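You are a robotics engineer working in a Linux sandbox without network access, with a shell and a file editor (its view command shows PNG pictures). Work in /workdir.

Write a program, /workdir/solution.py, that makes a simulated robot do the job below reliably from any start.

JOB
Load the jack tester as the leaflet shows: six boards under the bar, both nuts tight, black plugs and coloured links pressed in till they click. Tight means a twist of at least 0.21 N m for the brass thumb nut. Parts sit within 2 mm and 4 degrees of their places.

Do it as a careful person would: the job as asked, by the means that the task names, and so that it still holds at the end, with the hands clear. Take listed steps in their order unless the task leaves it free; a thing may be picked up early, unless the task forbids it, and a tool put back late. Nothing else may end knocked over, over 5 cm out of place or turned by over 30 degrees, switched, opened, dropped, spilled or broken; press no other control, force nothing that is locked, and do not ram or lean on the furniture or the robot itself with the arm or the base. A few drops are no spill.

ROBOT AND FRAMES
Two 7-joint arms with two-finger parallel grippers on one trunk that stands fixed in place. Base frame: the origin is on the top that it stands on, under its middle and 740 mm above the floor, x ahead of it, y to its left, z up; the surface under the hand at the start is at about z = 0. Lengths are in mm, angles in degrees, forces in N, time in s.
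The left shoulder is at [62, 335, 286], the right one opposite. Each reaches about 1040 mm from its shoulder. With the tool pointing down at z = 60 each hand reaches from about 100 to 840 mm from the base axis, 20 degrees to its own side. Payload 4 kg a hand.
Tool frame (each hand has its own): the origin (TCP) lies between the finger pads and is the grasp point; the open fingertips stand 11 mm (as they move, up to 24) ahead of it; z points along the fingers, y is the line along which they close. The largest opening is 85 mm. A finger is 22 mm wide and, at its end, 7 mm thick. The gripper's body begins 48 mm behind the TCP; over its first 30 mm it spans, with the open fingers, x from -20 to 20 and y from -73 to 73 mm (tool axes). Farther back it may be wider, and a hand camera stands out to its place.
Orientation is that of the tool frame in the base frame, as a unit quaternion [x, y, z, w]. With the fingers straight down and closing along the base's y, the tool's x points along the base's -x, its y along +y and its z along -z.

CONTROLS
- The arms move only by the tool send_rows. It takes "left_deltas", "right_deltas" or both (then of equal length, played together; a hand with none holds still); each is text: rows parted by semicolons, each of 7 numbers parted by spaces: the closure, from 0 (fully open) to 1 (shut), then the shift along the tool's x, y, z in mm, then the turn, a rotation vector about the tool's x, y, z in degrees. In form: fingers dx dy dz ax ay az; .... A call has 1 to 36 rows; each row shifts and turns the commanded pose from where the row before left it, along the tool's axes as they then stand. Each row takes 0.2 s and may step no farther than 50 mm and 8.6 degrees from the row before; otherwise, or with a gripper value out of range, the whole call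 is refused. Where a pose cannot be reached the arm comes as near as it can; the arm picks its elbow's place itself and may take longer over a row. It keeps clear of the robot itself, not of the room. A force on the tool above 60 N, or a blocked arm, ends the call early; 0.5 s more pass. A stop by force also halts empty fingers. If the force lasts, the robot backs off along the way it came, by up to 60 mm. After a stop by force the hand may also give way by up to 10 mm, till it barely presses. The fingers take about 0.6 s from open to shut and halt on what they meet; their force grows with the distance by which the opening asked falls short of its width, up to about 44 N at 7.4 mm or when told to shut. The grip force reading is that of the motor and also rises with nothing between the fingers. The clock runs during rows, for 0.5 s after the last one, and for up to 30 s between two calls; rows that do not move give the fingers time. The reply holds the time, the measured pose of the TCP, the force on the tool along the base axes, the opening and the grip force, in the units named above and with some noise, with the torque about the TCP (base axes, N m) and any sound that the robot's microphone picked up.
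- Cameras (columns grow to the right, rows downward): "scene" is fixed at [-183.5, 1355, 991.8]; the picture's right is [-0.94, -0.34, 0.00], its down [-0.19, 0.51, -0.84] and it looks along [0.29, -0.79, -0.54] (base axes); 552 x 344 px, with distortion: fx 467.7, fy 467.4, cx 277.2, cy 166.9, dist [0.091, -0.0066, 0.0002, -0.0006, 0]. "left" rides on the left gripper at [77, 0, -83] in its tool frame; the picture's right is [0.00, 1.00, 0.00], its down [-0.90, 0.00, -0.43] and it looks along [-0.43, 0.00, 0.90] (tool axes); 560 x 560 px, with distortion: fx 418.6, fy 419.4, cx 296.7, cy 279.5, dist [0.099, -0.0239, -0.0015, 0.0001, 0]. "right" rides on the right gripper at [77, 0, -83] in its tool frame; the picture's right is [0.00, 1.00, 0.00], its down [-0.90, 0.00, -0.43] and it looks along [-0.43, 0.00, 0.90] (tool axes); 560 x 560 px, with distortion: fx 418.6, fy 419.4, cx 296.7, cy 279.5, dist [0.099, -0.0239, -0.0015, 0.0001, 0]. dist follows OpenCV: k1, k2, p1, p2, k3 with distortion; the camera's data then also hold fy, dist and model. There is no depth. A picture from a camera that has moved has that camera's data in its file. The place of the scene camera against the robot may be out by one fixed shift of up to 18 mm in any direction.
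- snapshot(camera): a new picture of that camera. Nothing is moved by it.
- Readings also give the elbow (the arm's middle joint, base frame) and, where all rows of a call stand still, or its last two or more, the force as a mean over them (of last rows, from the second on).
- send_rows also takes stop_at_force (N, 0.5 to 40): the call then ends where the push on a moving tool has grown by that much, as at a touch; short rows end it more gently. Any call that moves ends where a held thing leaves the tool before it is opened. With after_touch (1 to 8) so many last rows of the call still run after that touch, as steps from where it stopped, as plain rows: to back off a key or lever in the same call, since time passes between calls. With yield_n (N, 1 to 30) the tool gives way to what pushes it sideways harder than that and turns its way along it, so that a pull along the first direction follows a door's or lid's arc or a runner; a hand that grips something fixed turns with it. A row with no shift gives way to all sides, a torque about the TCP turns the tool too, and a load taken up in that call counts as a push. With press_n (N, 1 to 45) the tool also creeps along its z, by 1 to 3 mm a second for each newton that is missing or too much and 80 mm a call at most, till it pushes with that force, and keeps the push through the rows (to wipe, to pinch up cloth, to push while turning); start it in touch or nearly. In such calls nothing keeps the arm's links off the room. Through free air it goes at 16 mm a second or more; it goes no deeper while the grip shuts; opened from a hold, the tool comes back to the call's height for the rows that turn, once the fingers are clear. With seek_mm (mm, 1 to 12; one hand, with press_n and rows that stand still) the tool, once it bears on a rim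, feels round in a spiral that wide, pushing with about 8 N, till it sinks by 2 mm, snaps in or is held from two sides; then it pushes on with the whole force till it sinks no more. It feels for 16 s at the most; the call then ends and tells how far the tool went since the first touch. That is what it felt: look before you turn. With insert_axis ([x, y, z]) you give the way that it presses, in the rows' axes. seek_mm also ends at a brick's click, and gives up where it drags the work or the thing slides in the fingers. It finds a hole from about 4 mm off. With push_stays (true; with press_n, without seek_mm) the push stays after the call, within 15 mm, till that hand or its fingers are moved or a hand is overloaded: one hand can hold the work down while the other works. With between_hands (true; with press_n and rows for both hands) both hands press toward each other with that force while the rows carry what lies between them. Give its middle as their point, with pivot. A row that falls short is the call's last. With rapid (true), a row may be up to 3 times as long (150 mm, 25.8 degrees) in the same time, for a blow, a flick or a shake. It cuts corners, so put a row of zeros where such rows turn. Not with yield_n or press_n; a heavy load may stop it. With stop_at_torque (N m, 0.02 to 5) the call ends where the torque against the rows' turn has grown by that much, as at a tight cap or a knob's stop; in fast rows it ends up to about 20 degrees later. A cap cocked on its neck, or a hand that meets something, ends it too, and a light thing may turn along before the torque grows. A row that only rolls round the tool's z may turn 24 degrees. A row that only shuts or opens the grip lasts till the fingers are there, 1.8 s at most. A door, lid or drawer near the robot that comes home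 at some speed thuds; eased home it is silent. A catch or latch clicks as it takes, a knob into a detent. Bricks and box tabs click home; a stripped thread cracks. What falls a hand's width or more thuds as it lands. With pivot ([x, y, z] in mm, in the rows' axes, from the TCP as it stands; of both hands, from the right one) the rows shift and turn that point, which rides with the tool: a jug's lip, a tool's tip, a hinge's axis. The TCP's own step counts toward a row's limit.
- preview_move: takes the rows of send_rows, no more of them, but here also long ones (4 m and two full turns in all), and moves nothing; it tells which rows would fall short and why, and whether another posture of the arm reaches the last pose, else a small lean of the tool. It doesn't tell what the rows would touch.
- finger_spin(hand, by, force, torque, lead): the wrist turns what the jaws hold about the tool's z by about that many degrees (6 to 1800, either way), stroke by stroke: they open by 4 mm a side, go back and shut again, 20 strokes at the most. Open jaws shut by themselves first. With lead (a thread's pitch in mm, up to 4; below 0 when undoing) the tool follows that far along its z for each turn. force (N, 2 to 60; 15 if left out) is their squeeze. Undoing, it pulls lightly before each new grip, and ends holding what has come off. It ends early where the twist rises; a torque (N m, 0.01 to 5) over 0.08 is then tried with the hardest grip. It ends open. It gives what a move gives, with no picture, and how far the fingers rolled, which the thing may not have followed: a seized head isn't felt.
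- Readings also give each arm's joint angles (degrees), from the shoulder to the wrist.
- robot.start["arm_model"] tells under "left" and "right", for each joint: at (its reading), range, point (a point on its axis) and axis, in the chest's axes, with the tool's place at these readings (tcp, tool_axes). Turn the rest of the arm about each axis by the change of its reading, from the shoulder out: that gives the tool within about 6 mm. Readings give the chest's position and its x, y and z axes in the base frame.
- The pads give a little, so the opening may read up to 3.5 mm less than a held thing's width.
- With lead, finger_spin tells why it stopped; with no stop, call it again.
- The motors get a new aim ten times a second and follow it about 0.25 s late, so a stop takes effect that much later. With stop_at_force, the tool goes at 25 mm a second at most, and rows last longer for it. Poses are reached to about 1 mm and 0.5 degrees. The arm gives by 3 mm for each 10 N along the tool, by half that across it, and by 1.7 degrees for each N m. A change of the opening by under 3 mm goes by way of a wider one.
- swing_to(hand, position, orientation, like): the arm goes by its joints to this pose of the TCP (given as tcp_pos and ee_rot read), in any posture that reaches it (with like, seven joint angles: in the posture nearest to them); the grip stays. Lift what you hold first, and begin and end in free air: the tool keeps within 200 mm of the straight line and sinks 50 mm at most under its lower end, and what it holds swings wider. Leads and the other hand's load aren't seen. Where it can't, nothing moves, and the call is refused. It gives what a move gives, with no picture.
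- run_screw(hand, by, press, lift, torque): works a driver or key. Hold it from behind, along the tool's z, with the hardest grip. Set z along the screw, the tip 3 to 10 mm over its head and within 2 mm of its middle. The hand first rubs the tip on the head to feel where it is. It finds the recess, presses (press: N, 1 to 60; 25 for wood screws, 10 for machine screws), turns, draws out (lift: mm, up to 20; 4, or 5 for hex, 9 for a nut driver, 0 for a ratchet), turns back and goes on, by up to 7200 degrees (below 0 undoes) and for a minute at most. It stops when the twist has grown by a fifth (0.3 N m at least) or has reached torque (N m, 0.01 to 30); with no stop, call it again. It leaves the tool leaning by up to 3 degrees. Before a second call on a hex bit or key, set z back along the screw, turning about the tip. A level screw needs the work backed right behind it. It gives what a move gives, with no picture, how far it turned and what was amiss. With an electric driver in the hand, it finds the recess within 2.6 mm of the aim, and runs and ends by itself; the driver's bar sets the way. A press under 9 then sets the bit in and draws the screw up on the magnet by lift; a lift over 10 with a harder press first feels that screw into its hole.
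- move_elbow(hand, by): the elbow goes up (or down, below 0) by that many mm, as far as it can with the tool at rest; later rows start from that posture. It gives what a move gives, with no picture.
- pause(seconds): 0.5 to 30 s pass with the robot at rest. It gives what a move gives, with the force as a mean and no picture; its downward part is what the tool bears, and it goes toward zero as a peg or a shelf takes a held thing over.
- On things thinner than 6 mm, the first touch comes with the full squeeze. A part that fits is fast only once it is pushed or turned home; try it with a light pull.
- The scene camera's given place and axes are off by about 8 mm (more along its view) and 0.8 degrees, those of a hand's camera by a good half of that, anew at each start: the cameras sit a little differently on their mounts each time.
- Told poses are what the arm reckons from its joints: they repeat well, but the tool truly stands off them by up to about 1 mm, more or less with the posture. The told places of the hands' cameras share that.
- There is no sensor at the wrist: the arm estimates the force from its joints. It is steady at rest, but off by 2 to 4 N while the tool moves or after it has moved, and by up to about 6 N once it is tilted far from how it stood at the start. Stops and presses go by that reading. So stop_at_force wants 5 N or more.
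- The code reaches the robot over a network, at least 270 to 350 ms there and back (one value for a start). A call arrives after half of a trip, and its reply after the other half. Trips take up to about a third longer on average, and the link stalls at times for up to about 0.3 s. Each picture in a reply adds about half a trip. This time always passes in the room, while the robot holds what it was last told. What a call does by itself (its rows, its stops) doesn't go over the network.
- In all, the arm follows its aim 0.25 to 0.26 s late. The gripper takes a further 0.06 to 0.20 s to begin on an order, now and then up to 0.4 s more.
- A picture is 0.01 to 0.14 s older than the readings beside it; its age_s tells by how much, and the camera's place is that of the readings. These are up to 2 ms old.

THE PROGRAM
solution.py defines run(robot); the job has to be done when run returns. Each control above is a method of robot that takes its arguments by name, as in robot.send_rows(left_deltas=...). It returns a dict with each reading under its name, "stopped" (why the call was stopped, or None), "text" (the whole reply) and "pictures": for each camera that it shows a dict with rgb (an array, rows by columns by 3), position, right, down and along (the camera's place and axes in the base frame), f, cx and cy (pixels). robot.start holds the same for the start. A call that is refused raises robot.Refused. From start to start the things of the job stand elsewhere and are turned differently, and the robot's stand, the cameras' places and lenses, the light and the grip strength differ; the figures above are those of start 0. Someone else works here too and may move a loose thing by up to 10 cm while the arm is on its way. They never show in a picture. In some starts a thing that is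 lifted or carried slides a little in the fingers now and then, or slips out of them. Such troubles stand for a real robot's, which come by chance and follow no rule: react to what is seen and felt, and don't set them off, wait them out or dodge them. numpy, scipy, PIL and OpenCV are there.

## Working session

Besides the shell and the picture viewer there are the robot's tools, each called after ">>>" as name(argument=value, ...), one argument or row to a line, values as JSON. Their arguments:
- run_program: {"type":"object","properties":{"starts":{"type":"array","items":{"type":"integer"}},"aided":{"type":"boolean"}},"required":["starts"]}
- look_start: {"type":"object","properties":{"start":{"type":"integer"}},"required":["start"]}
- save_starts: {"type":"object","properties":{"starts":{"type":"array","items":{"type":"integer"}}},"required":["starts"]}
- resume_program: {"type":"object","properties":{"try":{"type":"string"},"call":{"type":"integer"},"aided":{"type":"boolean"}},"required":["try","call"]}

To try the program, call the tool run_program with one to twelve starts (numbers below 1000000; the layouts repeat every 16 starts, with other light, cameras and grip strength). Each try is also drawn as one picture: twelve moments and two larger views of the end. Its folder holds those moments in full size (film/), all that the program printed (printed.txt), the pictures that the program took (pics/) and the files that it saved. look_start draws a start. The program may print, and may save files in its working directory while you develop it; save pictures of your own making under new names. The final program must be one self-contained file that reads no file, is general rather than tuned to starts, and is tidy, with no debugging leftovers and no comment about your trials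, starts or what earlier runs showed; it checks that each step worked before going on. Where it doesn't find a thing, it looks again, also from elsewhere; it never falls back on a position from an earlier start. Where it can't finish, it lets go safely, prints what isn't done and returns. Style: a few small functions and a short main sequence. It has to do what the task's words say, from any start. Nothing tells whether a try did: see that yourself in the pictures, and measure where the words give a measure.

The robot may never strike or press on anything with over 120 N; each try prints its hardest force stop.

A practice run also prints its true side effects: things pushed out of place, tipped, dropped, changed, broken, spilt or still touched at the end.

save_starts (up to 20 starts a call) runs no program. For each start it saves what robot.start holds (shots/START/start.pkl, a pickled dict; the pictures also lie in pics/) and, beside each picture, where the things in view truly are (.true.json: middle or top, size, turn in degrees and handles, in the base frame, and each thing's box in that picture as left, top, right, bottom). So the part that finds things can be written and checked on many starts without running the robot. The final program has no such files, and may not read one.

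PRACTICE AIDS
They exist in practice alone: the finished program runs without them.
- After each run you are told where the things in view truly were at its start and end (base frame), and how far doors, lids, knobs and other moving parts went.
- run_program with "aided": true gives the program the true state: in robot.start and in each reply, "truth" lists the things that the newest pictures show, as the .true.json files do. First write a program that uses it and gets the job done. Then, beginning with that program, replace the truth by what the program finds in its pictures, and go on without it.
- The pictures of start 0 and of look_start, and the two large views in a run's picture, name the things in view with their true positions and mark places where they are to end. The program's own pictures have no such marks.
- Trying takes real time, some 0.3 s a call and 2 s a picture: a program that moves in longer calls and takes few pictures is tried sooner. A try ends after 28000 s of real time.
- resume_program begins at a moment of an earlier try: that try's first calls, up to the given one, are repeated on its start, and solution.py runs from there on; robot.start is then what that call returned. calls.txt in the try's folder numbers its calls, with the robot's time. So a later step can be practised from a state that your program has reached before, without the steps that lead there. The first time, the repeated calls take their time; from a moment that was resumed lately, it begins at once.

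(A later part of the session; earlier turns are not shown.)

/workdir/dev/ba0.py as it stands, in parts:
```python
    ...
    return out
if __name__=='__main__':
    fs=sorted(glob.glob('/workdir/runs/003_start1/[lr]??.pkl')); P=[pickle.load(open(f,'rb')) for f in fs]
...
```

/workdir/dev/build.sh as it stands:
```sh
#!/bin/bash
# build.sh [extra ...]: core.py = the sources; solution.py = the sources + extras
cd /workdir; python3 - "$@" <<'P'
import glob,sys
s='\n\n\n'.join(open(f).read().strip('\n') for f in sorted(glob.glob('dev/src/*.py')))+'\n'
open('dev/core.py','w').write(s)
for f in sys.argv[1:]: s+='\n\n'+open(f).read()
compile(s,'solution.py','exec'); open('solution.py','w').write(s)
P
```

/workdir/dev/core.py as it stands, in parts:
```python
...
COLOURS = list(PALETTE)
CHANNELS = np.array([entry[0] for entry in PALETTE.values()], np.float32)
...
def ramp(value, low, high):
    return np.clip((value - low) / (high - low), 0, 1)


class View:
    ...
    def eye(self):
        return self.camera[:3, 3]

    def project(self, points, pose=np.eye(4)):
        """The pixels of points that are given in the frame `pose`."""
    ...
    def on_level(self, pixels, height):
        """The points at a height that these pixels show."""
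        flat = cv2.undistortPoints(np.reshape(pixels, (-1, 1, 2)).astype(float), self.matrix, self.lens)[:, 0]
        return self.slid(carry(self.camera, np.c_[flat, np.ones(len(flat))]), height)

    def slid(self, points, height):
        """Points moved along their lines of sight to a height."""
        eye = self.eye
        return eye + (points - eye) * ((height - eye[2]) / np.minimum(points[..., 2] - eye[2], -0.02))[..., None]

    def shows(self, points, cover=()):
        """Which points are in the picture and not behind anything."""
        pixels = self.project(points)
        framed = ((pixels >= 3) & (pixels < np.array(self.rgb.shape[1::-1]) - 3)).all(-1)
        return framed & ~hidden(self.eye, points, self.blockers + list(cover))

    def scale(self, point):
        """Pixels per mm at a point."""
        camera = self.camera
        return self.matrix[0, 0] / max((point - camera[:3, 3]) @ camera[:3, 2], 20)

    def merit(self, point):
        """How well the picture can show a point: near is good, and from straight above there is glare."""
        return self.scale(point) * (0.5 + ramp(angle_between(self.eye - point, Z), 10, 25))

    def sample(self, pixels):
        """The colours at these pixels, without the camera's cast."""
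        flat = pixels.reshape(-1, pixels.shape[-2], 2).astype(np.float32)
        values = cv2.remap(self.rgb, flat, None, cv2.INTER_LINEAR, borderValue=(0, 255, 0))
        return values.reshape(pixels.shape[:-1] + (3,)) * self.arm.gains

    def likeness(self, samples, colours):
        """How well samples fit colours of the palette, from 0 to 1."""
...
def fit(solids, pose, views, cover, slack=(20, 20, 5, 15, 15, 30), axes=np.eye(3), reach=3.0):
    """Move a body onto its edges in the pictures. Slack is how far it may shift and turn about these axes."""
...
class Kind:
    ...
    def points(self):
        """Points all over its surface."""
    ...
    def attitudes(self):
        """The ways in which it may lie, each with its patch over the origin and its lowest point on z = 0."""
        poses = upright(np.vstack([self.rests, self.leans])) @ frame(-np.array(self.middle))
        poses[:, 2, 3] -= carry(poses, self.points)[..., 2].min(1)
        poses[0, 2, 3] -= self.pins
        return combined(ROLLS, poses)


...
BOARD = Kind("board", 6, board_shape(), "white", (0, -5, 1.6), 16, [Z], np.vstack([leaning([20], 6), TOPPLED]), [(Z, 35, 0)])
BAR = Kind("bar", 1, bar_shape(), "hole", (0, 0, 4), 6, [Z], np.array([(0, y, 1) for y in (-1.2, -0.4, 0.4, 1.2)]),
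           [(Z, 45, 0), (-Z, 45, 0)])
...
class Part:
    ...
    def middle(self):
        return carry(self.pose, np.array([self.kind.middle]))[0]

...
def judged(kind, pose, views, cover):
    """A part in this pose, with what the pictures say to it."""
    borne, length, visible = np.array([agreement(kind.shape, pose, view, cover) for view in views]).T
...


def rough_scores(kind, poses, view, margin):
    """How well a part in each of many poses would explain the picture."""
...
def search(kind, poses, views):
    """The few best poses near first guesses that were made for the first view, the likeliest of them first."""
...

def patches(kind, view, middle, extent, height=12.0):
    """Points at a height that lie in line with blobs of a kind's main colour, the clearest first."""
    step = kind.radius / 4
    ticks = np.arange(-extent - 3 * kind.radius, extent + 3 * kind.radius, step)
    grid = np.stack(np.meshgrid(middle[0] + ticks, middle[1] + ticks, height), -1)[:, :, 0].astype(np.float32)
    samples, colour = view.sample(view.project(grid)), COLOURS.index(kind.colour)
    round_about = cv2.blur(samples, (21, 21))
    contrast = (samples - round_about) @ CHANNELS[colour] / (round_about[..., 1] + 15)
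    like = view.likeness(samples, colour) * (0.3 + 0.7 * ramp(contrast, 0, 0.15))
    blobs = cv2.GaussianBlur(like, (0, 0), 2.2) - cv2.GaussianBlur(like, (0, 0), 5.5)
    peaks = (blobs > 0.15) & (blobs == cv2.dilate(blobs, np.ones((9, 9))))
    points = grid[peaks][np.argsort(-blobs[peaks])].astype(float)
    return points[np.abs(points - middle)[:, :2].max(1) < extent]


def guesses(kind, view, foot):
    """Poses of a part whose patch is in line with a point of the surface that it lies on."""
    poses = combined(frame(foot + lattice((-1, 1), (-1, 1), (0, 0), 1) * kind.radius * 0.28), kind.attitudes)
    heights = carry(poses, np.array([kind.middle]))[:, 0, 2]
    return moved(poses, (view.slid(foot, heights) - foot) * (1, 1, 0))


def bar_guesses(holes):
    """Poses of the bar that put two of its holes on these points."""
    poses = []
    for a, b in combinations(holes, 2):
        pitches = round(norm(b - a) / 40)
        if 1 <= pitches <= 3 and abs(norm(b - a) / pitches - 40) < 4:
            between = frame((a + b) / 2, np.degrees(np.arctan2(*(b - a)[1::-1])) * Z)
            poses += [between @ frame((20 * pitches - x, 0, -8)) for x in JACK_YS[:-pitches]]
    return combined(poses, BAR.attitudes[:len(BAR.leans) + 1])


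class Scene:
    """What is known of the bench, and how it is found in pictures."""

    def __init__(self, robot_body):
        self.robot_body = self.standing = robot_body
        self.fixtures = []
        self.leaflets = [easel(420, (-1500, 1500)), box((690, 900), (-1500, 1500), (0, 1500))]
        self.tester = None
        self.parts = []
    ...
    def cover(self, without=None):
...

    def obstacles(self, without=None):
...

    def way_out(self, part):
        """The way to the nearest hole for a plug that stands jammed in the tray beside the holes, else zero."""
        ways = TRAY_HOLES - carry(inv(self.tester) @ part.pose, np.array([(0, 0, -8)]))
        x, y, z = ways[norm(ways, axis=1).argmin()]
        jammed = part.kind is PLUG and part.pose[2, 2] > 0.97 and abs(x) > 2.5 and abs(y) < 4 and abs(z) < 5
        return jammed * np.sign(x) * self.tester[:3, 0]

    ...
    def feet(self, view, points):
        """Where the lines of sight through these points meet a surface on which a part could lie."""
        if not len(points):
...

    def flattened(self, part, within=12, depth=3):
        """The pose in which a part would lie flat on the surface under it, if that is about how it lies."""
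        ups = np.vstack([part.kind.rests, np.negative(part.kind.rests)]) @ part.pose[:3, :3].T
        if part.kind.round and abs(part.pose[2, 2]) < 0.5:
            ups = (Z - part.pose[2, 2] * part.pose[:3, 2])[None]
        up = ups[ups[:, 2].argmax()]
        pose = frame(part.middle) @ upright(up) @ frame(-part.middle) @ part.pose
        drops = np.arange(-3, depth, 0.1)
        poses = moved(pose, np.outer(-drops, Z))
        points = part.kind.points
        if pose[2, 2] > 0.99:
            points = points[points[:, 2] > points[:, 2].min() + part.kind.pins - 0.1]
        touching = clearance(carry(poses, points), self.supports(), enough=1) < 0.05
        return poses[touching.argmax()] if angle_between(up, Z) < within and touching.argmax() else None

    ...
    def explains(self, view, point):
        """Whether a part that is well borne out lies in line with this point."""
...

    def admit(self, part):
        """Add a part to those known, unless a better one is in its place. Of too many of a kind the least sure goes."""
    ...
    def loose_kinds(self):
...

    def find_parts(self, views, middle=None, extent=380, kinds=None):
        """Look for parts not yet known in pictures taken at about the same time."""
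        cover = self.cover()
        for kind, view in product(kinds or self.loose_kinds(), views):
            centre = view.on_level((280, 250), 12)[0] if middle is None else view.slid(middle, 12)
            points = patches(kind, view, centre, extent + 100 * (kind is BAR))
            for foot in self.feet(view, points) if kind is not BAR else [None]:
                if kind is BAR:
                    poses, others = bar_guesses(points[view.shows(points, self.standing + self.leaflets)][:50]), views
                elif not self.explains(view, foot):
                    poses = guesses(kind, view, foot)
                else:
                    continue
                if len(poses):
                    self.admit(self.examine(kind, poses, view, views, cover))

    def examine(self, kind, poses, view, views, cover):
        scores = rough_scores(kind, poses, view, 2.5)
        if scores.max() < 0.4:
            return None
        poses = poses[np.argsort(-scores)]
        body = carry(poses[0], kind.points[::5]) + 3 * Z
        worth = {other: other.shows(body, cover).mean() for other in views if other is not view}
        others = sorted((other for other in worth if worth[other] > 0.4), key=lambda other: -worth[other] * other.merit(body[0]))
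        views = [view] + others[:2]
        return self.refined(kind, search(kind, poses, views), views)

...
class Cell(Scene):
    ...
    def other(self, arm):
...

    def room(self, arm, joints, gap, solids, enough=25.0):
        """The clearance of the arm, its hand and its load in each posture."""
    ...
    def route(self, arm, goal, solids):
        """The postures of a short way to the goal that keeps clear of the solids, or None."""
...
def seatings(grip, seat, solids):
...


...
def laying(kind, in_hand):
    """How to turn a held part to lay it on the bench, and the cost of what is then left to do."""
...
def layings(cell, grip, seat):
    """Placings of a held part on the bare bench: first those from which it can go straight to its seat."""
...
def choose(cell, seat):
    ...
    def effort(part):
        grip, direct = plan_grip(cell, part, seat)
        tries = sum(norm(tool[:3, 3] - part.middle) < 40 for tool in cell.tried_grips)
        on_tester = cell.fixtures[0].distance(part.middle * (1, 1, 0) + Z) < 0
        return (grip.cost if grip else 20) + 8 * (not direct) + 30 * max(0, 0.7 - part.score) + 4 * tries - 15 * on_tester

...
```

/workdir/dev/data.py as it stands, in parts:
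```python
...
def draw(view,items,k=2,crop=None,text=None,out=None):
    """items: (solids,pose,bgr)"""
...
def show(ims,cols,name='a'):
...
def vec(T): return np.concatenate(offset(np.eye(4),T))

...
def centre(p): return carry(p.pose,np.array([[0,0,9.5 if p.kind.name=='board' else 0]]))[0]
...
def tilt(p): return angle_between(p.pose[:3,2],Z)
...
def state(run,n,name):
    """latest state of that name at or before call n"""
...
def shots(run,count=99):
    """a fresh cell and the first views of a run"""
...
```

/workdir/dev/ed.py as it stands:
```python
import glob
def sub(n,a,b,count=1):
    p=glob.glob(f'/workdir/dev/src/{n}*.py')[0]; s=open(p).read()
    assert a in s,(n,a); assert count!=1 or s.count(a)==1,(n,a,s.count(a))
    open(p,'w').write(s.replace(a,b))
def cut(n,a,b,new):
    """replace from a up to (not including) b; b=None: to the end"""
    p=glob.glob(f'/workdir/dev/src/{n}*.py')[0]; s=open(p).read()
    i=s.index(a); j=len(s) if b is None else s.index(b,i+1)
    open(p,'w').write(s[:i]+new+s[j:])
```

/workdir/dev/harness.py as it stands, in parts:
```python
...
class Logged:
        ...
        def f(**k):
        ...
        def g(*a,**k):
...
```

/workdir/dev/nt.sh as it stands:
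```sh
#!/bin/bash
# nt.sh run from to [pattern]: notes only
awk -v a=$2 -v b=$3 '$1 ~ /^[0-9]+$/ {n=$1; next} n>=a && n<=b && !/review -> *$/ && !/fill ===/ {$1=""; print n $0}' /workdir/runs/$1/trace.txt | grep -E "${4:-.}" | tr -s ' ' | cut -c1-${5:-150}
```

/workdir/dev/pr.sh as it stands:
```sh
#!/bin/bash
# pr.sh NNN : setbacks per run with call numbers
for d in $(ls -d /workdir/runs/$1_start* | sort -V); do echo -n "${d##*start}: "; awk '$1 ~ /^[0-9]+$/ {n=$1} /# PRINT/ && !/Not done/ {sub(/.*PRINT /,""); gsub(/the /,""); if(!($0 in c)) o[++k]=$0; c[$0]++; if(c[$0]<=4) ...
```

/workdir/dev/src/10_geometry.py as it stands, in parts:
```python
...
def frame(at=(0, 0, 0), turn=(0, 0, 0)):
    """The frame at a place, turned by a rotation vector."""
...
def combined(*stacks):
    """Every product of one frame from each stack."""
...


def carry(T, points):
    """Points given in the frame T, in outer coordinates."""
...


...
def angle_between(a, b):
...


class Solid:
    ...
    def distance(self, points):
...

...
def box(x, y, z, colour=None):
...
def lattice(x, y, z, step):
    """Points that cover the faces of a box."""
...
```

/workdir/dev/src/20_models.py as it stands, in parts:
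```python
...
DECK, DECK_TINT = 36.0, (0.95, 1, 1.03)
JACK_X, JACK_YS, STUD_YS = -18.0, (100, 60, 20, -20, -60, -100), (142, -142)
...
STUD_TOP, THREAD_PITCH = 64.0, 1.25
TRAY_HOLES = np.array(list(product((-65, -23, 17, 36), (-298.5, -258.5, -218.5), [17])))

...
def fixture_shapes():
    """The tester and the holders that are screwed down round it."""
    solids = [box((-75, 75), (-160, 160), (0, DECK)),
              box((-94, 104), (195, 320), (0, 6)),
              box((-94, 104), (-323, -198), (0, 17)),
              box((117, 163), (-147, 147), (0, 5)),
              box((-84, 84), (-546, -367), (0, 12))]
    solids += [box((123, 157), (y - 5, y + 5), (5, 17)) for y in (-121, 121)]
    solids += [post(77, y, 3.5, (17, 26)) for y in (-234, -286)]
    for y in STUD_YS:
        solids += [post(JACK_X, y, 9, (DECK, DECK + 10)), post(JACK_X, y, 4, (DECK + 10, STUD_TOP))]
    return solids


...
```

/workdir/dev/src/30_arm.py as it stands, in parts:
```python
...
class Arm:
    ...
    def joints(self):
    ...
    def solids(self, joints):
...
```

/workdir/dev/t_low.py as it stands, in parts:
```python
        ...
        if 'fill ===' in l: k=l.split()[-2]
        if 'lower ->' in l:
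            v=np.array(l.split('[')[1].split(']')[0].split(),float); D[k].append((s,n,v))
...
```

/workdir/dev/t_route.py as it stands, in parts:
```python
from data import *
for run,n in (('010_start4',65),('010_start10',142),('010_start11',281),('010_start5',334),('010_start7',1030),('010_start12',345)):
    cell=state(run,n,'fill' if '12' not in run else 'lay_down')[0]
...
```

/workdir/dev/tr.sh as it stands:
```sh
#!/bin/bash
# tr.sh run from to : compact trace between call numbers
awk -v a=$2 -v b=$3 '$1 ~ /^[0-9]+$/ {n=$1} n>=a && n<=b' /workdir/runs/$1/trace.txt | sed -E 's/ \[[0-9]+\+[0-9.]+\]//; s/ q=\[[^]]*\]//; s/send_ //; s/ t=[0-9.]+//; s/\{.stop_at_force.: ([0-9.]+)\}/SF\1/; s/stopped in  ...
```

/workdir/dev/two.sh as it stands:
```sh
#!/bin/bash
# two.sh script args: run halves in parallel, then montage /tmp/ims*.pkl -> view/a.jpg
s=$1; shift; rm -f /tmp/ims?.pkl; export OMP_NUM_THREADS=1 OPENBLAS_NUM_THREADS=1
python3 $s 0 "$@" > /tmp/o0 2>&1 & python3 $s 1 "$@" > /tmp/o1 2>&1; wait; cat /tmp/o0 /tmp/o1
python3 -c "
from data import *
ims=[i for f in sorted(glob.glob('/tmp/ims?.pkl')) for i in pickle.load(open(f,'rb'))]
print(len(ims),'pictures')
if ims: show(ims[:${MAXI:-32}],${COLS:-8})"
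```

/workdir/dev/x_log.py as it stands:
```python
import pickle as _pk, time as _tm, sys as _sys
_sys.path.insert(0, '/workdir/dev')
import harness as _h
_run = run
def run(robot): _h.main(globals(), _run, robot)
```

```bash
cd /workdir/dev; python3 - <<'E'
from ed import *
sub(50,"""        poses[0, 2, 3] -= self.pins
""","")
sub(50,'''def guesses(kind, view, foot):''','''def guesses(kind, view, foot, sunk):''')
sub(50,"""    heights = carry(poses, np.array([kind.middle]))[:, 0, 2]
""","""    poses[poses[:, 2, 2] > 0.999, 2, 3] -= sunk
    heights = carry(poses, np.array([kind.middle]))[:, 0, 2]
""")
sub(50,"guesses(kind, view, foot)\n","guesses(kind, view, foot, kind.pins * self.is_over(TRAY, foot))\n")
sub(50,"if pose[2, 2] > 0.99:","if pose[2, 2] > 0.99 and self.is_over(TRAY, part.middle):")
sub(50,"""    def way_out(self, part):""","""    def is_over(self, fixture, point):
        return fixture.distance(carry(inv(self.tester), point[None])[0] * (1, 1, 0) + Z) < 0

    def way_out(self, part):""")
sub(20,"""    solids = [box((-75, 75), (-160, 160), (0, DECK)),
              box((-94, 104), (195, 320), (0, 6)),
              box((-94, 104), (-323, -198), (0, 17)),
              box((117, 163), (-147, 147), (0, 5)),
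""","""    solids = [CASE, TRAY, box((-94, 104), (195, 320), (0, 6)), box((117, 163), (-147, 147), (0, 5)),
""")
sub(20,"TRAY_HOLES =","CASE, TRAY = box((-75, 75), (-160, 160), (0, DECK)), box((-94, 104), (-323, -198), (0, 17))\nTRAY_HOLES =")
sub(90,"""        on_tester = cell.fixtures[0].distance(part.middle * (1, 1, 0) + Z) < 0
""","""        on_tester = cell.is_over(CASE, part.middle)
""")
E
./build.sh dev/x_log.py; cat > t_why.py <<'E'
from data import *
def why(cell,views,kind,c,ims=None):
    c=np.array(c,float); cover=cell.cover()
    for v in views:
        if not v.shows(c[None]+3*Z,cover)[0]: continue
        pts=patches(kind,v,v.slid(c,12),25); f=cell.feet(v,pts); line=f'  v{v.n} slant {angle_between(v.eye-c,Z):.0f} sc{v.scale(c):.1f} patches {len(pts)}/{len(f)}'; it=[]
        for x in f[:1]:
            poses=guesses(kind,v,x,kind.pins*cell.is_over(TRAY,x)); sc=rough_scores(kind,poses,v,2.5); line+=f' rough {sc.max():.2f}'
            poses=poses[np.argsort(-sc)]; body=carry(poses[0],kind.points[::5])+3*Z; it=[(kind.shape,poses[0],(0,255,0))]
            worth={o:o.shows(body,cover).mean() for o in views if o is not v}
            vs=[v]+sorted((o for o in worth if worth[o]>0.4),key=lambda o:-worth[o]*o.merit(body[0]))[:2]; line+=f' with {[o.n for o in vs[1:]]}'
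            for p in search(kind,poses,vs):
                q=judged(kind,fit(kind.shape,p,vs,cover,(20,20,10,15,15,30),reach=2),vs,cover); it=it[:1]+[(kind.shape,q.pose,(0,0,255))]
                line+=f' | {(centre(q)-c).round()} t{tilt(q):.0f} y{vec(q.pose)[5]:.0f} s{q.score:.2f} {[round(float(judged(kind,q.pose,[o],cover).score),2) for o in vs]}'
        print(line)
        if ims is not None: ims.append(draw(v,it,3,(c,45),str(v.n),300))
def first(run):
    cell,views=state(run,min(int(os.path.basename(f).split('_')[0]) for f in glob.glob(f'../runs/{run}/states/*_find_parts.pkl')),'find_parts')[:2]; return cell,views
if __name__=='__main__':
    ims=[]; why(*first('010_start7'),BOARD,[272,203,15],ims)
    cell,views=first('010_start4'); c=np.array([483,-160,12.])
    ims+=[draw(v,[],1,(c,170),str(v.n),300) for v in views if v.shows(c[None]+10*Z,cell.cover())[0]][:5]
    show(ims,5)
E
python3 t_why.py
```

```text
  v35 slant 32 sc1.1 patches 1/1 rough 0.64 with [15, 29] | [-6. 12. -2.] t133 y-69 s0.24 [0.19, 0.24, 0.29] | [-23.  11.  -6.] t140 y-34 s0.23 [0.43, 0.19, 0.12]
  v33 slant 31 sc1.0 patches 0/0
  v31 slant 26 sc1.0 patches 0/0
  v29 slant 21 sc1.1 patches 1/1 rough 0.71 with [35, 33] | [-0.  0.  2.] t0 y-143 s0.80 [0.72, 0.86, 0.83] | [-0.  0.  2.] t0 y-143 s0.81 [0.72, 0.86, 0.84]
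  v15 slant 54 sc1.2 patches 0/0
```

View /workdir/view/a.jpg

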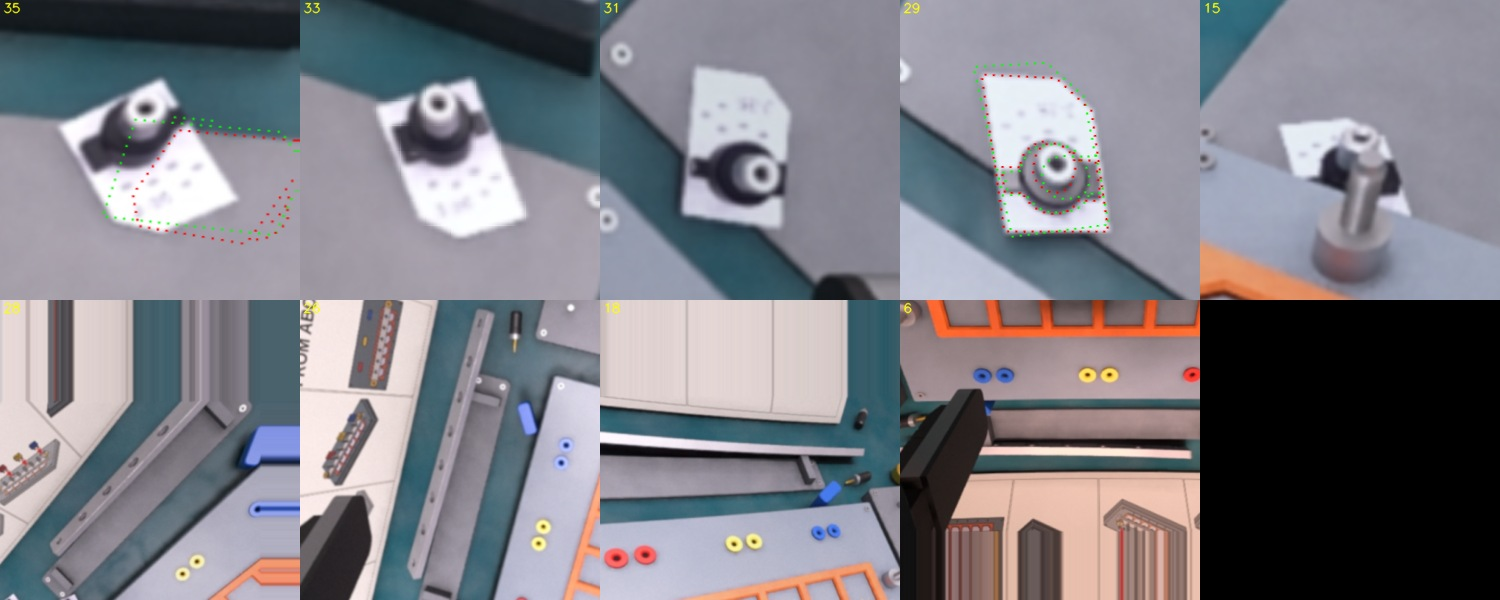

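```bash
cd /workdir/dev; python3 - <<'E'
from ed import *
cut(50,"def patches(","def guesses(",'''def plan_view(view, middle, extent, step):
    """A level square grid of points round a middle, and their colours in the picture."""
    ticks = np.arange(-extent, extent, step)
    grid = np.stack(np.meshgrid(middle[0] + ticks, middle[1] + ticks, middle[2]), -1)[:, :, 0]
    return grid, view.sample(view.project(grid.astype(np.float32)))


def patches(kind, view, middle, extent):
    """Points level with the middle that lie in line with blobs of a kind's main colour, the clearest first."""
    grid, samples = plan_view(view, middle, extent + 3 * kind.radius, kind.radius / 4)
    colour = COLOURS.index(kind.colour)
    contrast = cv2.morphologyEx(samples @ CHANNELS[colour], cv2.MORPH_TOPHAT, np.ones((13, 13))) / (samples[..., 1] + 15)
    like = view.likeness(samples, colour) * (0.3 + 0.7 * ramp(contrast, 0.08, 0.3))
    blobs = cv2.GaussianBlur(like, (0, 0), 2.2) - cv2.GaussianBlur(like, (0, 0), 5.5)
    peaks = (blobs > 0.15) & (blobs == cv2.dilate(blobs, np.ones((9, 9))))
    points = grid[peaks][np.argsort(-blobs[peaks])]
    return points[np.abs(points - middle).max(1) < extent]


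def long_edges(view, middle, extent):
    """The ends of the long straight edges in a picture, as points level with the middle."""
    grid, samples = plan_view(view, middle, extent, 1.5)
    lines = cv2.createLineSegmentDetector().detect(np.uint8(samples[..., 0].clip(0, 255)))[0]
    ends = grid[0, 0] + 1.5 * np.reshape([] if lines is None else lines, (-1, 2, 2)) @ np.eye(2, 3)
    return ends[np.abs(norm(ends[:, 1] - ends[:, 0], axis=1) - 240) < 110]


''')
cut(50,"def bar_guesses(","class Scene",'''def bar_guesses(holes, edges):
    """Poses of the bar that put two of its holes on two of these points, or one of its corners on an edge's end."""
    def along(a, b):
        return frame(a, np.degrees(np.arctan2(*(b - a)[1::-1])) * Z)

    poses = []
    for a, b in combinations(holes, 2):
        pitches = round(norm(b - a) / 40)
        if 1 <= pitches <= 3 and abs(norm(b - a) / pitches - 40) < 4:
            poses += [along((a + b) / 2, b) @ frame((20 * pitches - x, 0, -8)) for x in JACK_YS[:-pitches]]
    for a, b in edges:
        poses += list(combined([along(a, b), along(b, a)], frame(lattice((156, 156), (-15, 15), (-8, -8), 3))))
    return combined(poses, BAR.attitudes[:len(BAR.leans) + 1])


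''')
cut(50,"        cover = self.cover()\n        for kind, view in product(kinds","        scores = rough_scores(kind, poses, view, 2.5)\n        if",'''        for kind, view in product(kinds or self.loose_kinds(), views):
            centre = view.on_level((280, 250), 12)[0] if middle is None else view.slid(middle, 12)
            if kind is BAR:
                holes, edges = patches(kind, view, centre, extent + 100), long_edges(view, centre, extent + 150)
                screens = self.standing + self.leaflets + self.fixtures[:1]
                poses = bar_guesses(holes[view.shows(holes, screens[:-1])][:50], edges[view.shows(edges.mean(1), screens)])
                self.admit(len(poses) and self.examine(kind, poses, view, views))
                continue
            for foot in self.feet(view, patches(kind, view, centre, extent)):
                if not self.explains(view, foot):
                    poses = guesses(kind, view, foot, kind.pins * self.is_over(TRAY, foot))
                    self.admit(self.examine(kind, poses, view, views))

    def examine(self, kind, poses, view, views):
        """The part that these guesses from one picture lead to, if any."""
        cover = self.cover()
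''')
E
./build.sh dev/x_log.py; ./two.sh t_vis.py 010
```

```text
010_start0 31s 18 MISS [] FALSE [] off []
010_start11 37s 18 MISS [] FALSE [] off []
010_start2 33s 18 MISS [] FALSE [] off [('board', 5), ('board', 3)]
010_start5 33s 18 MISS [] FALSE [] off []
010_start7 32s 18 MISS [] FALSE [] off []
010_start10 31s 17 MISS [] FALSE [('blue link', [124, -118, 21], 0.72, 3)] off [('plug', 3)]
010_start12 35s 17 MISS [] FALSE [('blue link', [315, -496, 19], 0.99, 1)] off [('plug', 5)]
010_start14 31s 18 MISS [] FALSE [] off []
010_start4 35s 17 MISS [] FALSE [('blue link', [405, -220, 20], 0.92, 3)] off [('yellow link', 10), ('red link', 3), ('plug', 6)]
010_start6 38s 18 MISS [] FALSE [] off [('plug', 3), ('plug', 3), ('plug', 3), ('plug', 3)]
010_start8 30s 18 MISS [] FALSE [] off []
0 pictures
```

>>> run_program(
  starts=[4,12],
  aided=true,
)

```text
start 4: the program ran to its end; ended at 3321 s after 1267 calls; force stops 0; side effects: none; picture: runs/014_start4/film.png
truly, at the start (base frame, mm): jack board middle [126.0, 191.0, 9.0], turned 23.0 degrees; jack board middle [252.0, 307.0, 9.0], turned -180.0 degrees; jack board middle [284.0, 149.0, 15.0], turned 176.0 degrees; jack board middle [192.0, -4.0, 9.0], turned 115.0 degrees; jack board middle [422.0, 46.0, 12.0], turned 159.0 degrees; jack board middle [480.0, 110.0, 9.0], turned 171.0 degrees; clamp bar middle [483.0, -160.0, 12.0], turned 88.0 degrees; brass thumb nut middle [192.0, -359.0, 8.0], turned -131.0 degrees; brass thumb nut middle [443.0, -381.0, 8.0], turned -133.0 degrees; black test plug middle [209.0, -88.0, 7.0], turned -103.0 degrees; black test plug middle [177.0, -445.0, 7.0], turned 85.0 degrees; black test plug middle [296.0, -286.0, 14.0], turned -31.0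 degrees; black test plug middle [442.0, -302.0, 6.0], turned -168.0 degrees; black test plug middle [130.0, -134.0, 7.0], turned -10.0 degrees; black test plug middle [544.0, -359.0, 7.0], turned -130.0 degrees; yellow link plug middle [409.0, -481.0, 15.0], turned 49.0 degrees
truly, at the end (base frame, mm): jack board middle [289.0, -125.0, 45.0], turned -90.0 degrees; jack board middle [289.0, -5.0, 45.0], turned -90.0 degrees; jack board middle [289.0, -45.0, 45.0], turned -90.0 degrees; jack board middle [289.0, -85.0, 45.0], turned -90.0 degrees; jack board middle [289.0, -205.0, 45.0], turned -90.0 degrees; jack board middle [289.0, -165.0, 45.0], turned -90.0 degrees; clamp bar middle [297.0, -104.0, 50.0], turned 90.0 degrees; brass thumb nut middle [297.0, -247.0, 62.0], turned -136.0 degrees; brass thumb nut middle [297.0, 37.0, 62.0], turned -89.0 degrees; black test plug middle [297.0, -85.0, 62.0], turned -46.0 degrees; black test plug middle [297.0, -45.0, 62.0], turned -12.0 degrees; black test plug middle [297.0, -5.0, 62.0], turned 128.0 degrees; black test plug middle [297.0, -125.0, 62.0], turned 157.0 degrees; black test plug middle [297.0, -205.0, 62.0], turned 97.0 degrees; black test plug middle [297.0, -165.0, 62.0], turned -139.0 degrees; red link plug middle [360.0, -15.0, 43.0], turned 90.0 degrees
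The tester is loaded.
real 2436 s, cpu 93 s

start 12: the program ran to its end; ended at 1428 s after 543 calls; force stops 0; side effects: none; picture: runs/014_start12/film.png
truly, at the start (base frame, mm): jack board middle [225.0, 93.0, 15.0], turned 105.0 degrees; jack board middle [108.0, 193.0, 9.0], turned -8.0 degrees; jack board middle [122.0, 58.0, 9.0], turned 33.0 degrees; jack board middle [25.0, -142.0, 9.0], turned -145.0 degrees; jack board middle [134.0, -56.0, 9.0], turned 33.0 degrees; jack board middle [439.0, 66.0, 9.0], turned -152.0 degrees; clamp bar middle [405.0, -155.0, 21.0], turned -90.0 degrees; brass thumb nut middle [149.0, -375.0, 8.0], turned -106.0 degrees; brass thumb nut middle [447.0, -114.0, 8.0], turned 13.0 degrees; black test plug middle [402.0, -404.0, 7.0], turned 137.0 degrees; black test plug middle [143.0, -142.0, 7.0], turned 139.0 degrees; black test plug middle [437.0, -474.0, 7.0], turned -6.0 degrees; black test plug middle [443.0, -155.0, 7.0], turned -170.0 degrees; black test plug middle [-21.0, -316.0, 7.0], turned -148.0 degrees; red link plug middle [415.0, -351.0, 20.0], turned -53.0 degrees; yellow link plug middle [164.0, -189.0, 20.0], turned -170.0 degrees
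truly, at the end (base frame, mm): jack board middle [239.0, -175.0, 45.0], turned -90.0 degrees; jack board middle [239.0, -255.0, 45.0], turned -90.0 degrees; jack board middle [239.0, -215.0, 45.0], turned -90.0 degrees; jack board middle [239.0, -135.0, 45.0], turned -90.0 degrees; jack board middle [239.0, -95.0, 45.0], turned -90.0 degrees; jack board middle [239.0, -55.0, 45.0], turned -89.0 degrees; clamp bar middle [247.0, -155.0, 50.0], turned -90.0 degrees; brass thumb nut middle [64.0, -194.0, 8.0], turned -137.0 degrees; brass thumb nut middle [247.0, -13.0, 62.0], turned 31.0 degrees; black test plug middle [402.0, -404.0, 7.0], turned 137.0 degrees; black test plug middle [143.0, -142.0, 7.0], turned 139.0 degrees; black test plug middle [437.0, -474.0, 7.0], turned -6.0 degrees; black test plug middle [443.0, -155.0, 7.0], turned -170.0 degrees; black test plug middle [-21.0, -316.0, 7.0], turned -148.0 degrees; black test plug middle [92.0, -530.0, 7.0], turned -19.0 degrees; red link plug middle [415.0, -351.0, 20.0], turned -53.0 degrees
Not done, because there were too many setbacks: nut, plug, plug, plug, plug, plug, plug, blue link, yellow link, red link
real 1055 s, cpu 114 s
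```

```bash
cd /workdir/dev; sed -i 's/gsub(\/the \/,"");/gsub(\/the |Trying again: \/,"");/' pr.sh; ./pr.sh 014
```

```text
4: there is no way to put bar down. x3 ( 258 275 290 ); there is no way to put plug down. x1 ( 620 ); blue link did not go in. x1 ( 807 ); there is no way to put blue link down. x1 ( 852 ); red link did not go in. x2 ( 1006 1205 ); there is no way to put red link down. x2 ( 1076 1124 ); The tester is loaded. x1 ( 1251 ); 
12: no free way for left arm. x15 ( 386 397 408 419 ); 
```

```bash
cd /workdir/dev; ./nt.sh 014_start4 230 1270 'PRINT|take |take_hold|measure|click_in|set_in|lay_down' 125 | sed 's/measure_load -> //; s/Trying again: //' | grep -v ' nut' | awk '{n=$1} n<330 || n>590'
```

```text
243 take bar[168,-55,12]t47s0.77
243 take_hold left w8 gap22 cost10.3 tilt19 skew[-24. 0.] at[ 474.7 -159.4 35. ]
258 lay_down
258 PRINT there is no way to put the bar down.
258 lay_down
266 take bar[161,-58,10]t44s0.68
266 take_hold left w8 gap22 cost11.0 tilt22 skew[-24. 0.] at[ 465. -162.9 36.7]
275 lay_down
275 PRINT there is no way to put the bar down.
275 lay_down
283 take bar[158,-53,14]t46s0.66
283 take_hold left w8 gap22 cost9.4 tilt20 skew[-24. 0.] at[ 465.4 -157.5 35.4]
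290 lay_down
290 PRINT there is no way to put the bar down.
290 lay_down
298 take bar[154,-59,16]t32s0.95
298 take_hold left w26 gap32 cost5.7 tilt24 skew[12. 0.] at[ 474.2 -140.3 34.5]
314 bar lean15 nv2 s0.63 [ 0.6 0.2 0.6 -10.1 0.8 -1.3]
319 bar lean18 nv2 s0.72 [ 0.2 -0. 0.4 -1.1 -0.3 -0. ]
322 set_in -> True [-0. 0.3 -0.4 0.1 0.3 -0.2]
591 click_in -> True [-0.2 -0.5 -3.7 -1.7 5.7 -2. ]
607 take plug[228,-254,7]t90s0.84
607 take_hold right w13 gap17 cost5.9 tilt45 skew[0. 0.] at[ 528.3 -346.3 26.2]
620 PRINT there is no way to put the plug down.
620 lay_down
630 take plug[220,-302,6]t92s0.73
630 take_hold right w13 gap23 cost0.6 tilt2 skew[0. 0.] at[ 529.9 -403.8 25.8]
637 lay_down
648 take plug[220,-301,7]t90s0.76
648 take_hold right w13 gap23 cost3.1 tilt30 skew[0. 0.] at[ 521.5 -396.6 27.8]
667 plug lean60 nv2 s0.58 [ 0.3 -0.1 0.3 -0. -0.1 -0. ]
671 click_in -> True [-0. -1.2 -2.9 2.3 1.3 -4. ]
684 take plug[-185,-30,7]t90s0.73
684 take_hold left w13 gap23 cost1.4 tilt0 skew[0. 0.] at[ 129.4 -140.6 25.5]
701 lay_down
711 take plug[-181,-39,7]t90s0.91
711 take_hold left w13 gap23 cost3.1 tilt30 skew[0. 0.] at[ 142.9 -158.5 27.8]
728 plug lean60 nv2 s0.72 [1. 0.2 1.2 0. 0.5 0.1]
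734 click_in -> True [ 0.2 -0.5 -3.1 -0.9 -2.9 -0.4]
757 take bluelink[90,-115,19]t1s0.86
757 take_hold right w33 gap45 cost5.7 tilt18 skew[12. 0.] at[ 410.1 -223.2 55.4]
775 blue link lean15 nv2 s0.71 [-1.2 4.6 -0.7 -7.8 -7.7 1.5]
785 blue link lean10 nv2 s0.67 [-0.1 0.2 -0. -0.1 -0.7 0.1]
788 click_in -> False [-3.4 0.1 6.3 -0.1 1. -1.6]
799 blue link lean10 nv2 s0.71 [-0.4 -0.3 0.5 0.3 0.6 -1.4]
805 click_in -> False [ 0.2 -0.2 14.1 0.5 -0.2 -1.7]
807 PRINT the blue link did not go in.
807 lay_down
819 take bluelink[-161,3,6]t93s0.80
819 take_hold left w33 gap43 cost2.5 tilt3 skew[0. 0.] at[ 154.5 -114.1 25.4]
834 lay_down
843 take bluelink[-161,20,6]t90s0.73
843 take_hold left w33 gap43 cost5.0 tilt45 skew[0. 0.] at[133.1 -97. 25.5]
852 PRINT there is no way to put the blue link down.
852 lay_down
862 take bluelink[-159,60,18]t2s0.87
862 take_hold left w13 gap23 cost0.9 tilt2 skew[0. 0.] at[155.6 -44.3 42.6]
878 blue link lean0 nv2 s0.59 [-0.6 -0.5 0.1 -0. 2.2 -0.1]
885 click_in -> True [-0.2 0.4 -0.3 0.8 0.4 0.2]
895 take yellowlink[94,-376,15]t107s0.64
895 take_hold right w33 gap43 cost4.0 tilt17 skew[0. 0.] at[ 422.4 -485.9 32.3]
908 lay_down
917 take yellowlink[180,-301,7]t90s0.81
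917 take_hold right w33 gap43 cost5.0 tilt45 skew[0. 0.] at[ 483.4 -426.8 25.5]
938 yellow link lean45 nv2 s0.65 [ 0.6 0.2 0.9 0. 4.1 -0.2]
945 click_in -> True [-1.8 0.1 0.7 -0.3 4.8 -0.1]
960 take redlink[-149,-197,19]t0s0.89
960 take_hold left w33 gap43 cost2.3 tilt15 skew[0. 0.] at[ 169.3 -300.7 44.8]
982 red link lean15 nv2 s0.64 [-0.5 0.3 0. -0.1 -7.6 -0. ]
989 red link lean7 nv2 s0.66 [-0.2 -0. -0.1 0. -3.2 -0. ]
993 click_in -> False [-4.5 0.2 7.7 -0.1 0.1 0.1]
999 red link lean4 nv2 s0.67 [ 0.1 -0.1 -0.1 -0. -0.2 0. ]
1004 click_in -> False [ 3.7 -13.3 12.8 0.5 -1.2 0.3]
1006 PRINT the red link did not go in.
1006 lay_down
1016 take redlink[-176,110,6]t90s0.80
1016 take_hold left w33 gap43 cost1.7 tilt0 skew[0. 0.] at[129.5 -0.4 24.6]
1023 lay_down
1036 take redlink[-160,100,6]t90s0.77
1036 take_hold right w33 gap43 cost2.0 tilt0 skew[0. 0.] at[154.7 5.4 24.6]
1044 lay_down
1053 take redlink[-160,41,6]t90s0.74
1053 take_hold right w33 gap43 cost4.8 tilt45 skew[0. 0.] at[155.4 -39.9 25.5]
1070 red link lean45 nv2 s0.36 [-0.2 -0.1 0.3 -0. -2.4 -0. ]
1074 click_in -> False [ 1.6 0.4 2.7 -0.6 0.8 -1. ]
1076 PRINT there is no way to put the red link down.
1076 lay_down
1093 take redlink[178,301,6]t90s0.80
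1093 take_hold right w33 gap43 cost5.2 tilt45 skew[0. 0.] at[472. 208. 25.5]
1111 red link lean45 nv2 s0.43 [-0.2 0. 1.7 -0.1 4.6 0.2]
1118 click_in -> False [-1.5 -1.3 14.2 -0.1 -0.1 2.2]
1124 red link lean41 nv2 s0.71 [-1.5 -0.3 -2.3 -0. -7.5 -0.1]
1124 PRINT there is no way to put the red link down.
1124 lay_down
1136 take redlink[181,299,7]t90s0.78
1136 take_hold right w33 gap43 cost1.9 tilt0 skew[0. 0.] at[486.4 200. 24.6]
1146 lay_down
1160 take redlink[219,301,7]t91s0.80
1160 take_hold right w33 gap43 cost5.6 tilt46 skew[0. 0.] at[509.6 195. 26.4]
1182 red link lean45 nv2 s0.39 [-0.4 -0.2 1.3 0. -0.2 -0.1]
1186 click_in -> False [ 0.5 -0.4 2.6 0.9 0.2 0.4]
1192 red link lean45 nv2 s0.41 [ 1.7 0.1 0.8 -0.1 6.2 0.2]
1197 click_in -> False [-0.3 -0.7 13.8 -0.6 0.4 2.1]
1205 red link lean39 nv2 s0.82 [ -2. -0.2 -2.9 0. -10.9 0. ]
1205 PRINT the red link did not go in.
1205 lay_down
1217 take redlink[-160,1,6]t90s0.74
1217 take_hold right w33 gap43 cost4.8 tilt45 skew[0. 0.] at[155.6 -79.9 25.5]
1234 red link lean45 nv2 s0.43 [ 1.4 -0.1 1. 0. 5.5 -0.1]
1238 click_in -> True [-2.4 -0.3 0.2 -0.8 6.6 0.1]
1251 PRINT The tester is loaded.
```

```bash
cd /workdir/dev; ./nt.sh 014_start12 340 425 'PRINT|take |take_hold|measure|lay_down' 125; grep -v '#' ../runs/014_start12/trace.txt | awk '$1>=376 && $1<=388' | sed -E 's/ \[[0-9]+\+[0-9.]+\]//; s/F=[^ ]* //' | cut -c1-130
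```

```text
359 take nut[-116,-221,8]t0s0.80
359 take_hold left w28 gap38 cost2.5 tilt15 skew[0. 0.] at[ 152.8 -374.2 30.2]
369 lay_down
385 take nut[-201,-40,7]t0s0.84
385 take_hold left w28 gap38 cost1.5 tilt0 skew[0. 0.] at[ 64.4 -193.9 28.2]
386 PRINT Trying again: no free way for the left arm.
394 take nut[-201,-40,7]t0s0.75
394 take_hold left w28 gap38 cost1.5 tilt0 skew[0. 0.] at[ 64.7 -194.1 28.2]
397 PRINT Trying again: no free way for the left arm.
405 take nut[-201,-40,8]t0s0.75
405 take_hold left w28 gap38 cost1.7 tilt0 skew[0. 0.] at[ 64.2 -194.1 28.2]
408 PRINT Trying again: no free way for the left arm.
416 take nut[-201,-40,8]t0s0.77
416 take_hold left w28 gap38 cost1.7 tilt0 skew[0. 0.] at[ 64.3 -193.8 28.2]
419 PRINT Trying again: no free way for the left arm.
376 send_ l n=1  t=1012.0 p=[87.0,-198.3,97.8] gap=84.9/0.2 q=[79,45,1,81,-17,61,-59] 
377 swing l  t=1015.7 p=[67.4,23.7,296.7] gap=84.9/0.1 q=[82,-3,-2,112,-5,66,-112] 
378 swing l  t=1018.6 p=[88.4,-178.9,121.4] gap=84.9/0.0 q=[84,37,0,91,-5,50,-110] 
379 snaps l
380 swing l  t=1022.3 p=[353.8,-218.2,334.7] gap=84.9/0.1 q=[75,25,15,76,1,54,-116] 
381 swing l  t=1025.9 p=[151.8,-202.4,987.4] gap=84.9/0.1 q=[72,2,4,46,-37,34,-65] 
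382 swing l  t=1030.3 p=[-472.6,152.6,919.4] gap=84.9/0.0 q=[107,6,-47,48,-36,41,-84] 
383 swing l  t=1034.4 p=[-563.1,66.6,172.7] gap=84.9/0.0 q=[160,39,-3,86,28,28,-86] 
384 swing l  t=1039.0 p=[-11.4,-175.3,93.5] gap=84.9/0.1 q=[137,59,26,81,26,67,-154] 
385 snaps l
386 send_ l n=1  t=1041.3 p=[-11.8,-175.4,93.5] gap=38.4/0.0 q=[137,59,26,81,26,67,-154] 
387 send_ l n=1  t=1043.5 p=[-11.8,-175.4,93.5] gap=46.5/0.0 q=[137,59,26,81,26,67,-154] 
388 send_ l n=6  t=1045.5 p=[-65.8,-168.6,137.6] gap=46.5/0.1 q=[141,57,26,74,25,78,-152] 
```

```bash
cd /workdir/dev; ./nt.sh 014_start4 480 1270 'lower' 100 | awk '{printf "%s | ", $0} END {print ""}' | sed 's/lower -> //g'; ./tr.sh 014_start4 480 1270 330 | grep seek_mm | sed -E "s/\{.*\} p=[^ ]* //; s/gap=[^ ]* //" | cut -c1-200
```

```text
501 [ 0.1 0.1 5.6 -0.1 0.1 -0.1] | 536 [-0.1 -0. 5.4 0. 0.3 0.1] | 590 [-0.1 -0.1 5.2 0.1 0.2 0.2] | 670 [ 0.3 -0.2 4.6 0.2 0. -0.3] | 733 [ 0.5 0.3 4.8 0. -0.6 -0.1] | 787 [ 0.4 0. 15.3 0.1 0. -0.1] | 804 [ 0.2 0.8 14.5 0.1 -0. -0.2] | 884 [-0.1 0. 9.6 0.3 0.1 -0.1] | 944 [ 0.2 -0.5 15.7 -0.1 0. 0. ] | 992 [ 0.5 0.2 15.4 -0.1 -0.1 0.2] | 1003 [ 0.3 -0.1 15.4 -0.1 0.2 0.1] | 1073 [ 1.4 0.1 8.1 -0.1 -0.3 -0. ] | 1117 [ 0.6 0.1 15.9 0. 0. -0.1] | 1185 [ 1.1 0.3 9. 0.1 -0.3 -0.3] | 1196 [-0. 0.4 15.5 0.2 0.1 -0.1] | 1237 [-0.4 0.5 15.3 0.1 0.1 -0.1] | 
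502 r n=2 F=[-2.0,1.0,4.0] the right tool went since the first touch: [0.6,1.1,-6.4] | heard: snap | STOP2: it sank and bears again,or is held from two sides
537 l n=2 F=[-1.5,-0.9,0.9] the left tool went since the first touch: [-0.7,0.9,-8.2] | heard: snap | STOP2: it sank and bears again,or is held from two sides
591 r n=2 F=[1.5,0.2,3.8] the right tool went since the first touch: [1.7,-0.9,-10.3] | heard: snap | STOP2: it sank and bears again,or is held from two sides
671 r n=2 F=[5.5,-4.4,5.1] the right tool went since the first touch: [-0.5,-2.4,-8.0] | heard: snap | STOP2: it sank and bears again,or is held from two sides
734 l n=2 F=[-0.6,-2.0,0.0] the left tool went since the first touch: [-0.9,0.1,-8.6] | heard: snap | STOP2: it sank and bears again,or is held from two sides
788 r n=2 F=[1.9,-1.6,3.2] the right tool went since the first touch: [-3.7,0.1,-8.8] | STOP2: it sank and bears again,or is held from two sides
805 r n=2 F=[0.4,1.0,12.0] the right tool went since the first touch: [-0.1,-0.8,-0.3]
885 l n=2 F=[-0.2,-0.5,1.1] the left tool went since the first touch: [0.2,0.1,-9.0] | heard: snap | STOP2: it sank and bears again,or is held from two sides
945 r n=2 F=[2.9,-2.0,3.8] the right tool went since the first touch: [0.1,0.8,-16.6] | heard: snap | STOP2: it sank and bears again,or is held from two sides
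993 l n=2 F=[-0.3,-2.5,0.2] the left tool went since the first touch: [-4.8,-0.1,-7.5] | STOP2: it sank and bears again,or is held from two sides
1004 l n=2 F=[3.6,-0.9,4.7] the left tool went since the first touch: [2.8,-13.4,-2.6]
1074 r n=2 F=[-2.9,-8.3,8.2] the right tool went since the first touch: [0.6,0.2,-3.8]
1118 r n=2 F=[0.7,-3.7,11.3] the right tool went since the first touch: [-2.4,-0.7,-1.6]
1186 r n=2 F=[3.2,3.9,12.5] the right tool went since the first touch: [-0.3,-0.7,-4.1]
1197 r n=2 F=[-0.7,-8.6,12.0] the right tool went since the first touch: [-0.5,-0.1,-1.4]
1238 r n=2 F=[0.3,-3.5,1.9] the right tool went since the first touch: [0.6,-0.3,-17.3] | heard: snap | STOP2: it sank and bears again,or is held from two sides
```

```bash
cd /workdir/dev; cat > t_a.py <<'E'
from data import *
for n in (620,852,1070):
    cell,arm,seat=state('014_start4',n,'put_in'); g=arm.load; solids=cell.obstacles(g.part); o=cell.other(arm)
    ways=seatings(replace(g,joints=arm.joints),seat,solids); print(n,arm.side,len(ways),arm.joints.round(),'here',cell.room(arm,arm.joints[None],arm.gap,solids))
    for c,p,j in ways[:4]:
        t=time.time(); r=cell.route(arm,j,solids+o.solids(o.parked)); print('   ',round(c,1),j.round(),cell.room(arm,j[None],arm.gap,solids),cell.room(arm,j[None],arm.gap,o.solids(o.parked)),None if r is None else len(r),round(time.time()-t,1))
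cell,arm,seat=state('014_start4',258,'lay_down'); g=arm.load; solids=cell.obstacles(g.part); o=cell.other(arm)
print(laying(BAR,g.in_hand)[0],'here',cell.room(arm,arm.joints[None],arm.gap,solids))
for c,p,j in islice(layings(cell,g,seat),4): print(c,vec(p),j.round(),cell.room(arm,j[None],arm.gap,solids),cell.route(arm,j,solids+o.solids(o.parked)) is not None)
E
python3 t_a.py; grep -c REFUSED ../runs/014_start4/trace.txt; grep REFUSED ../runs/014_start4/trace.txt | cut -c1-250 | sort | uniq -c | head -5
```

```text
620 right 10 [ 24.  40.   2. 130. -72. -40.  13.] here [17.07]
    3.0 [-13.  32.   0. 133. -52.  53. -17.] [23.2] [25.] 3 0.1
    3.0 [ -7.  35.   0. 123. -41.  60. -20.] [23.2] [25.] 3 0.1
    3.0 [ -1.  38.   0. 114. -33.  67. -21.] [23.2] [25.] 3 0.1
    3.1 [  6.  41.   0. 106. -26.  73. -19.] [23.2] [25.] 3 0.2
852 left 1 [ 89.  56. -23.  84.  47.  87.  19.] here [25.]
    2.0 [  83.   49.    0.   89.   60.   54. -126.] [23.88] [25.] 3 0.1
1070 right 2 [78. 51. -2. 92.  9. 82.  5.] here [18.49]
    2.4 [ 30.  59.   0.  64. -21.  96. 155.] [25.] [25.] 2 0.0
    3.2 [ 79.  35.   0. 130. -93. -44.  20.] [23.86] [25.] 3 0.2
7.7738591214181865 here [25.]
14
     14 swing_to REFUSED it found no way there; nothing moved
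```

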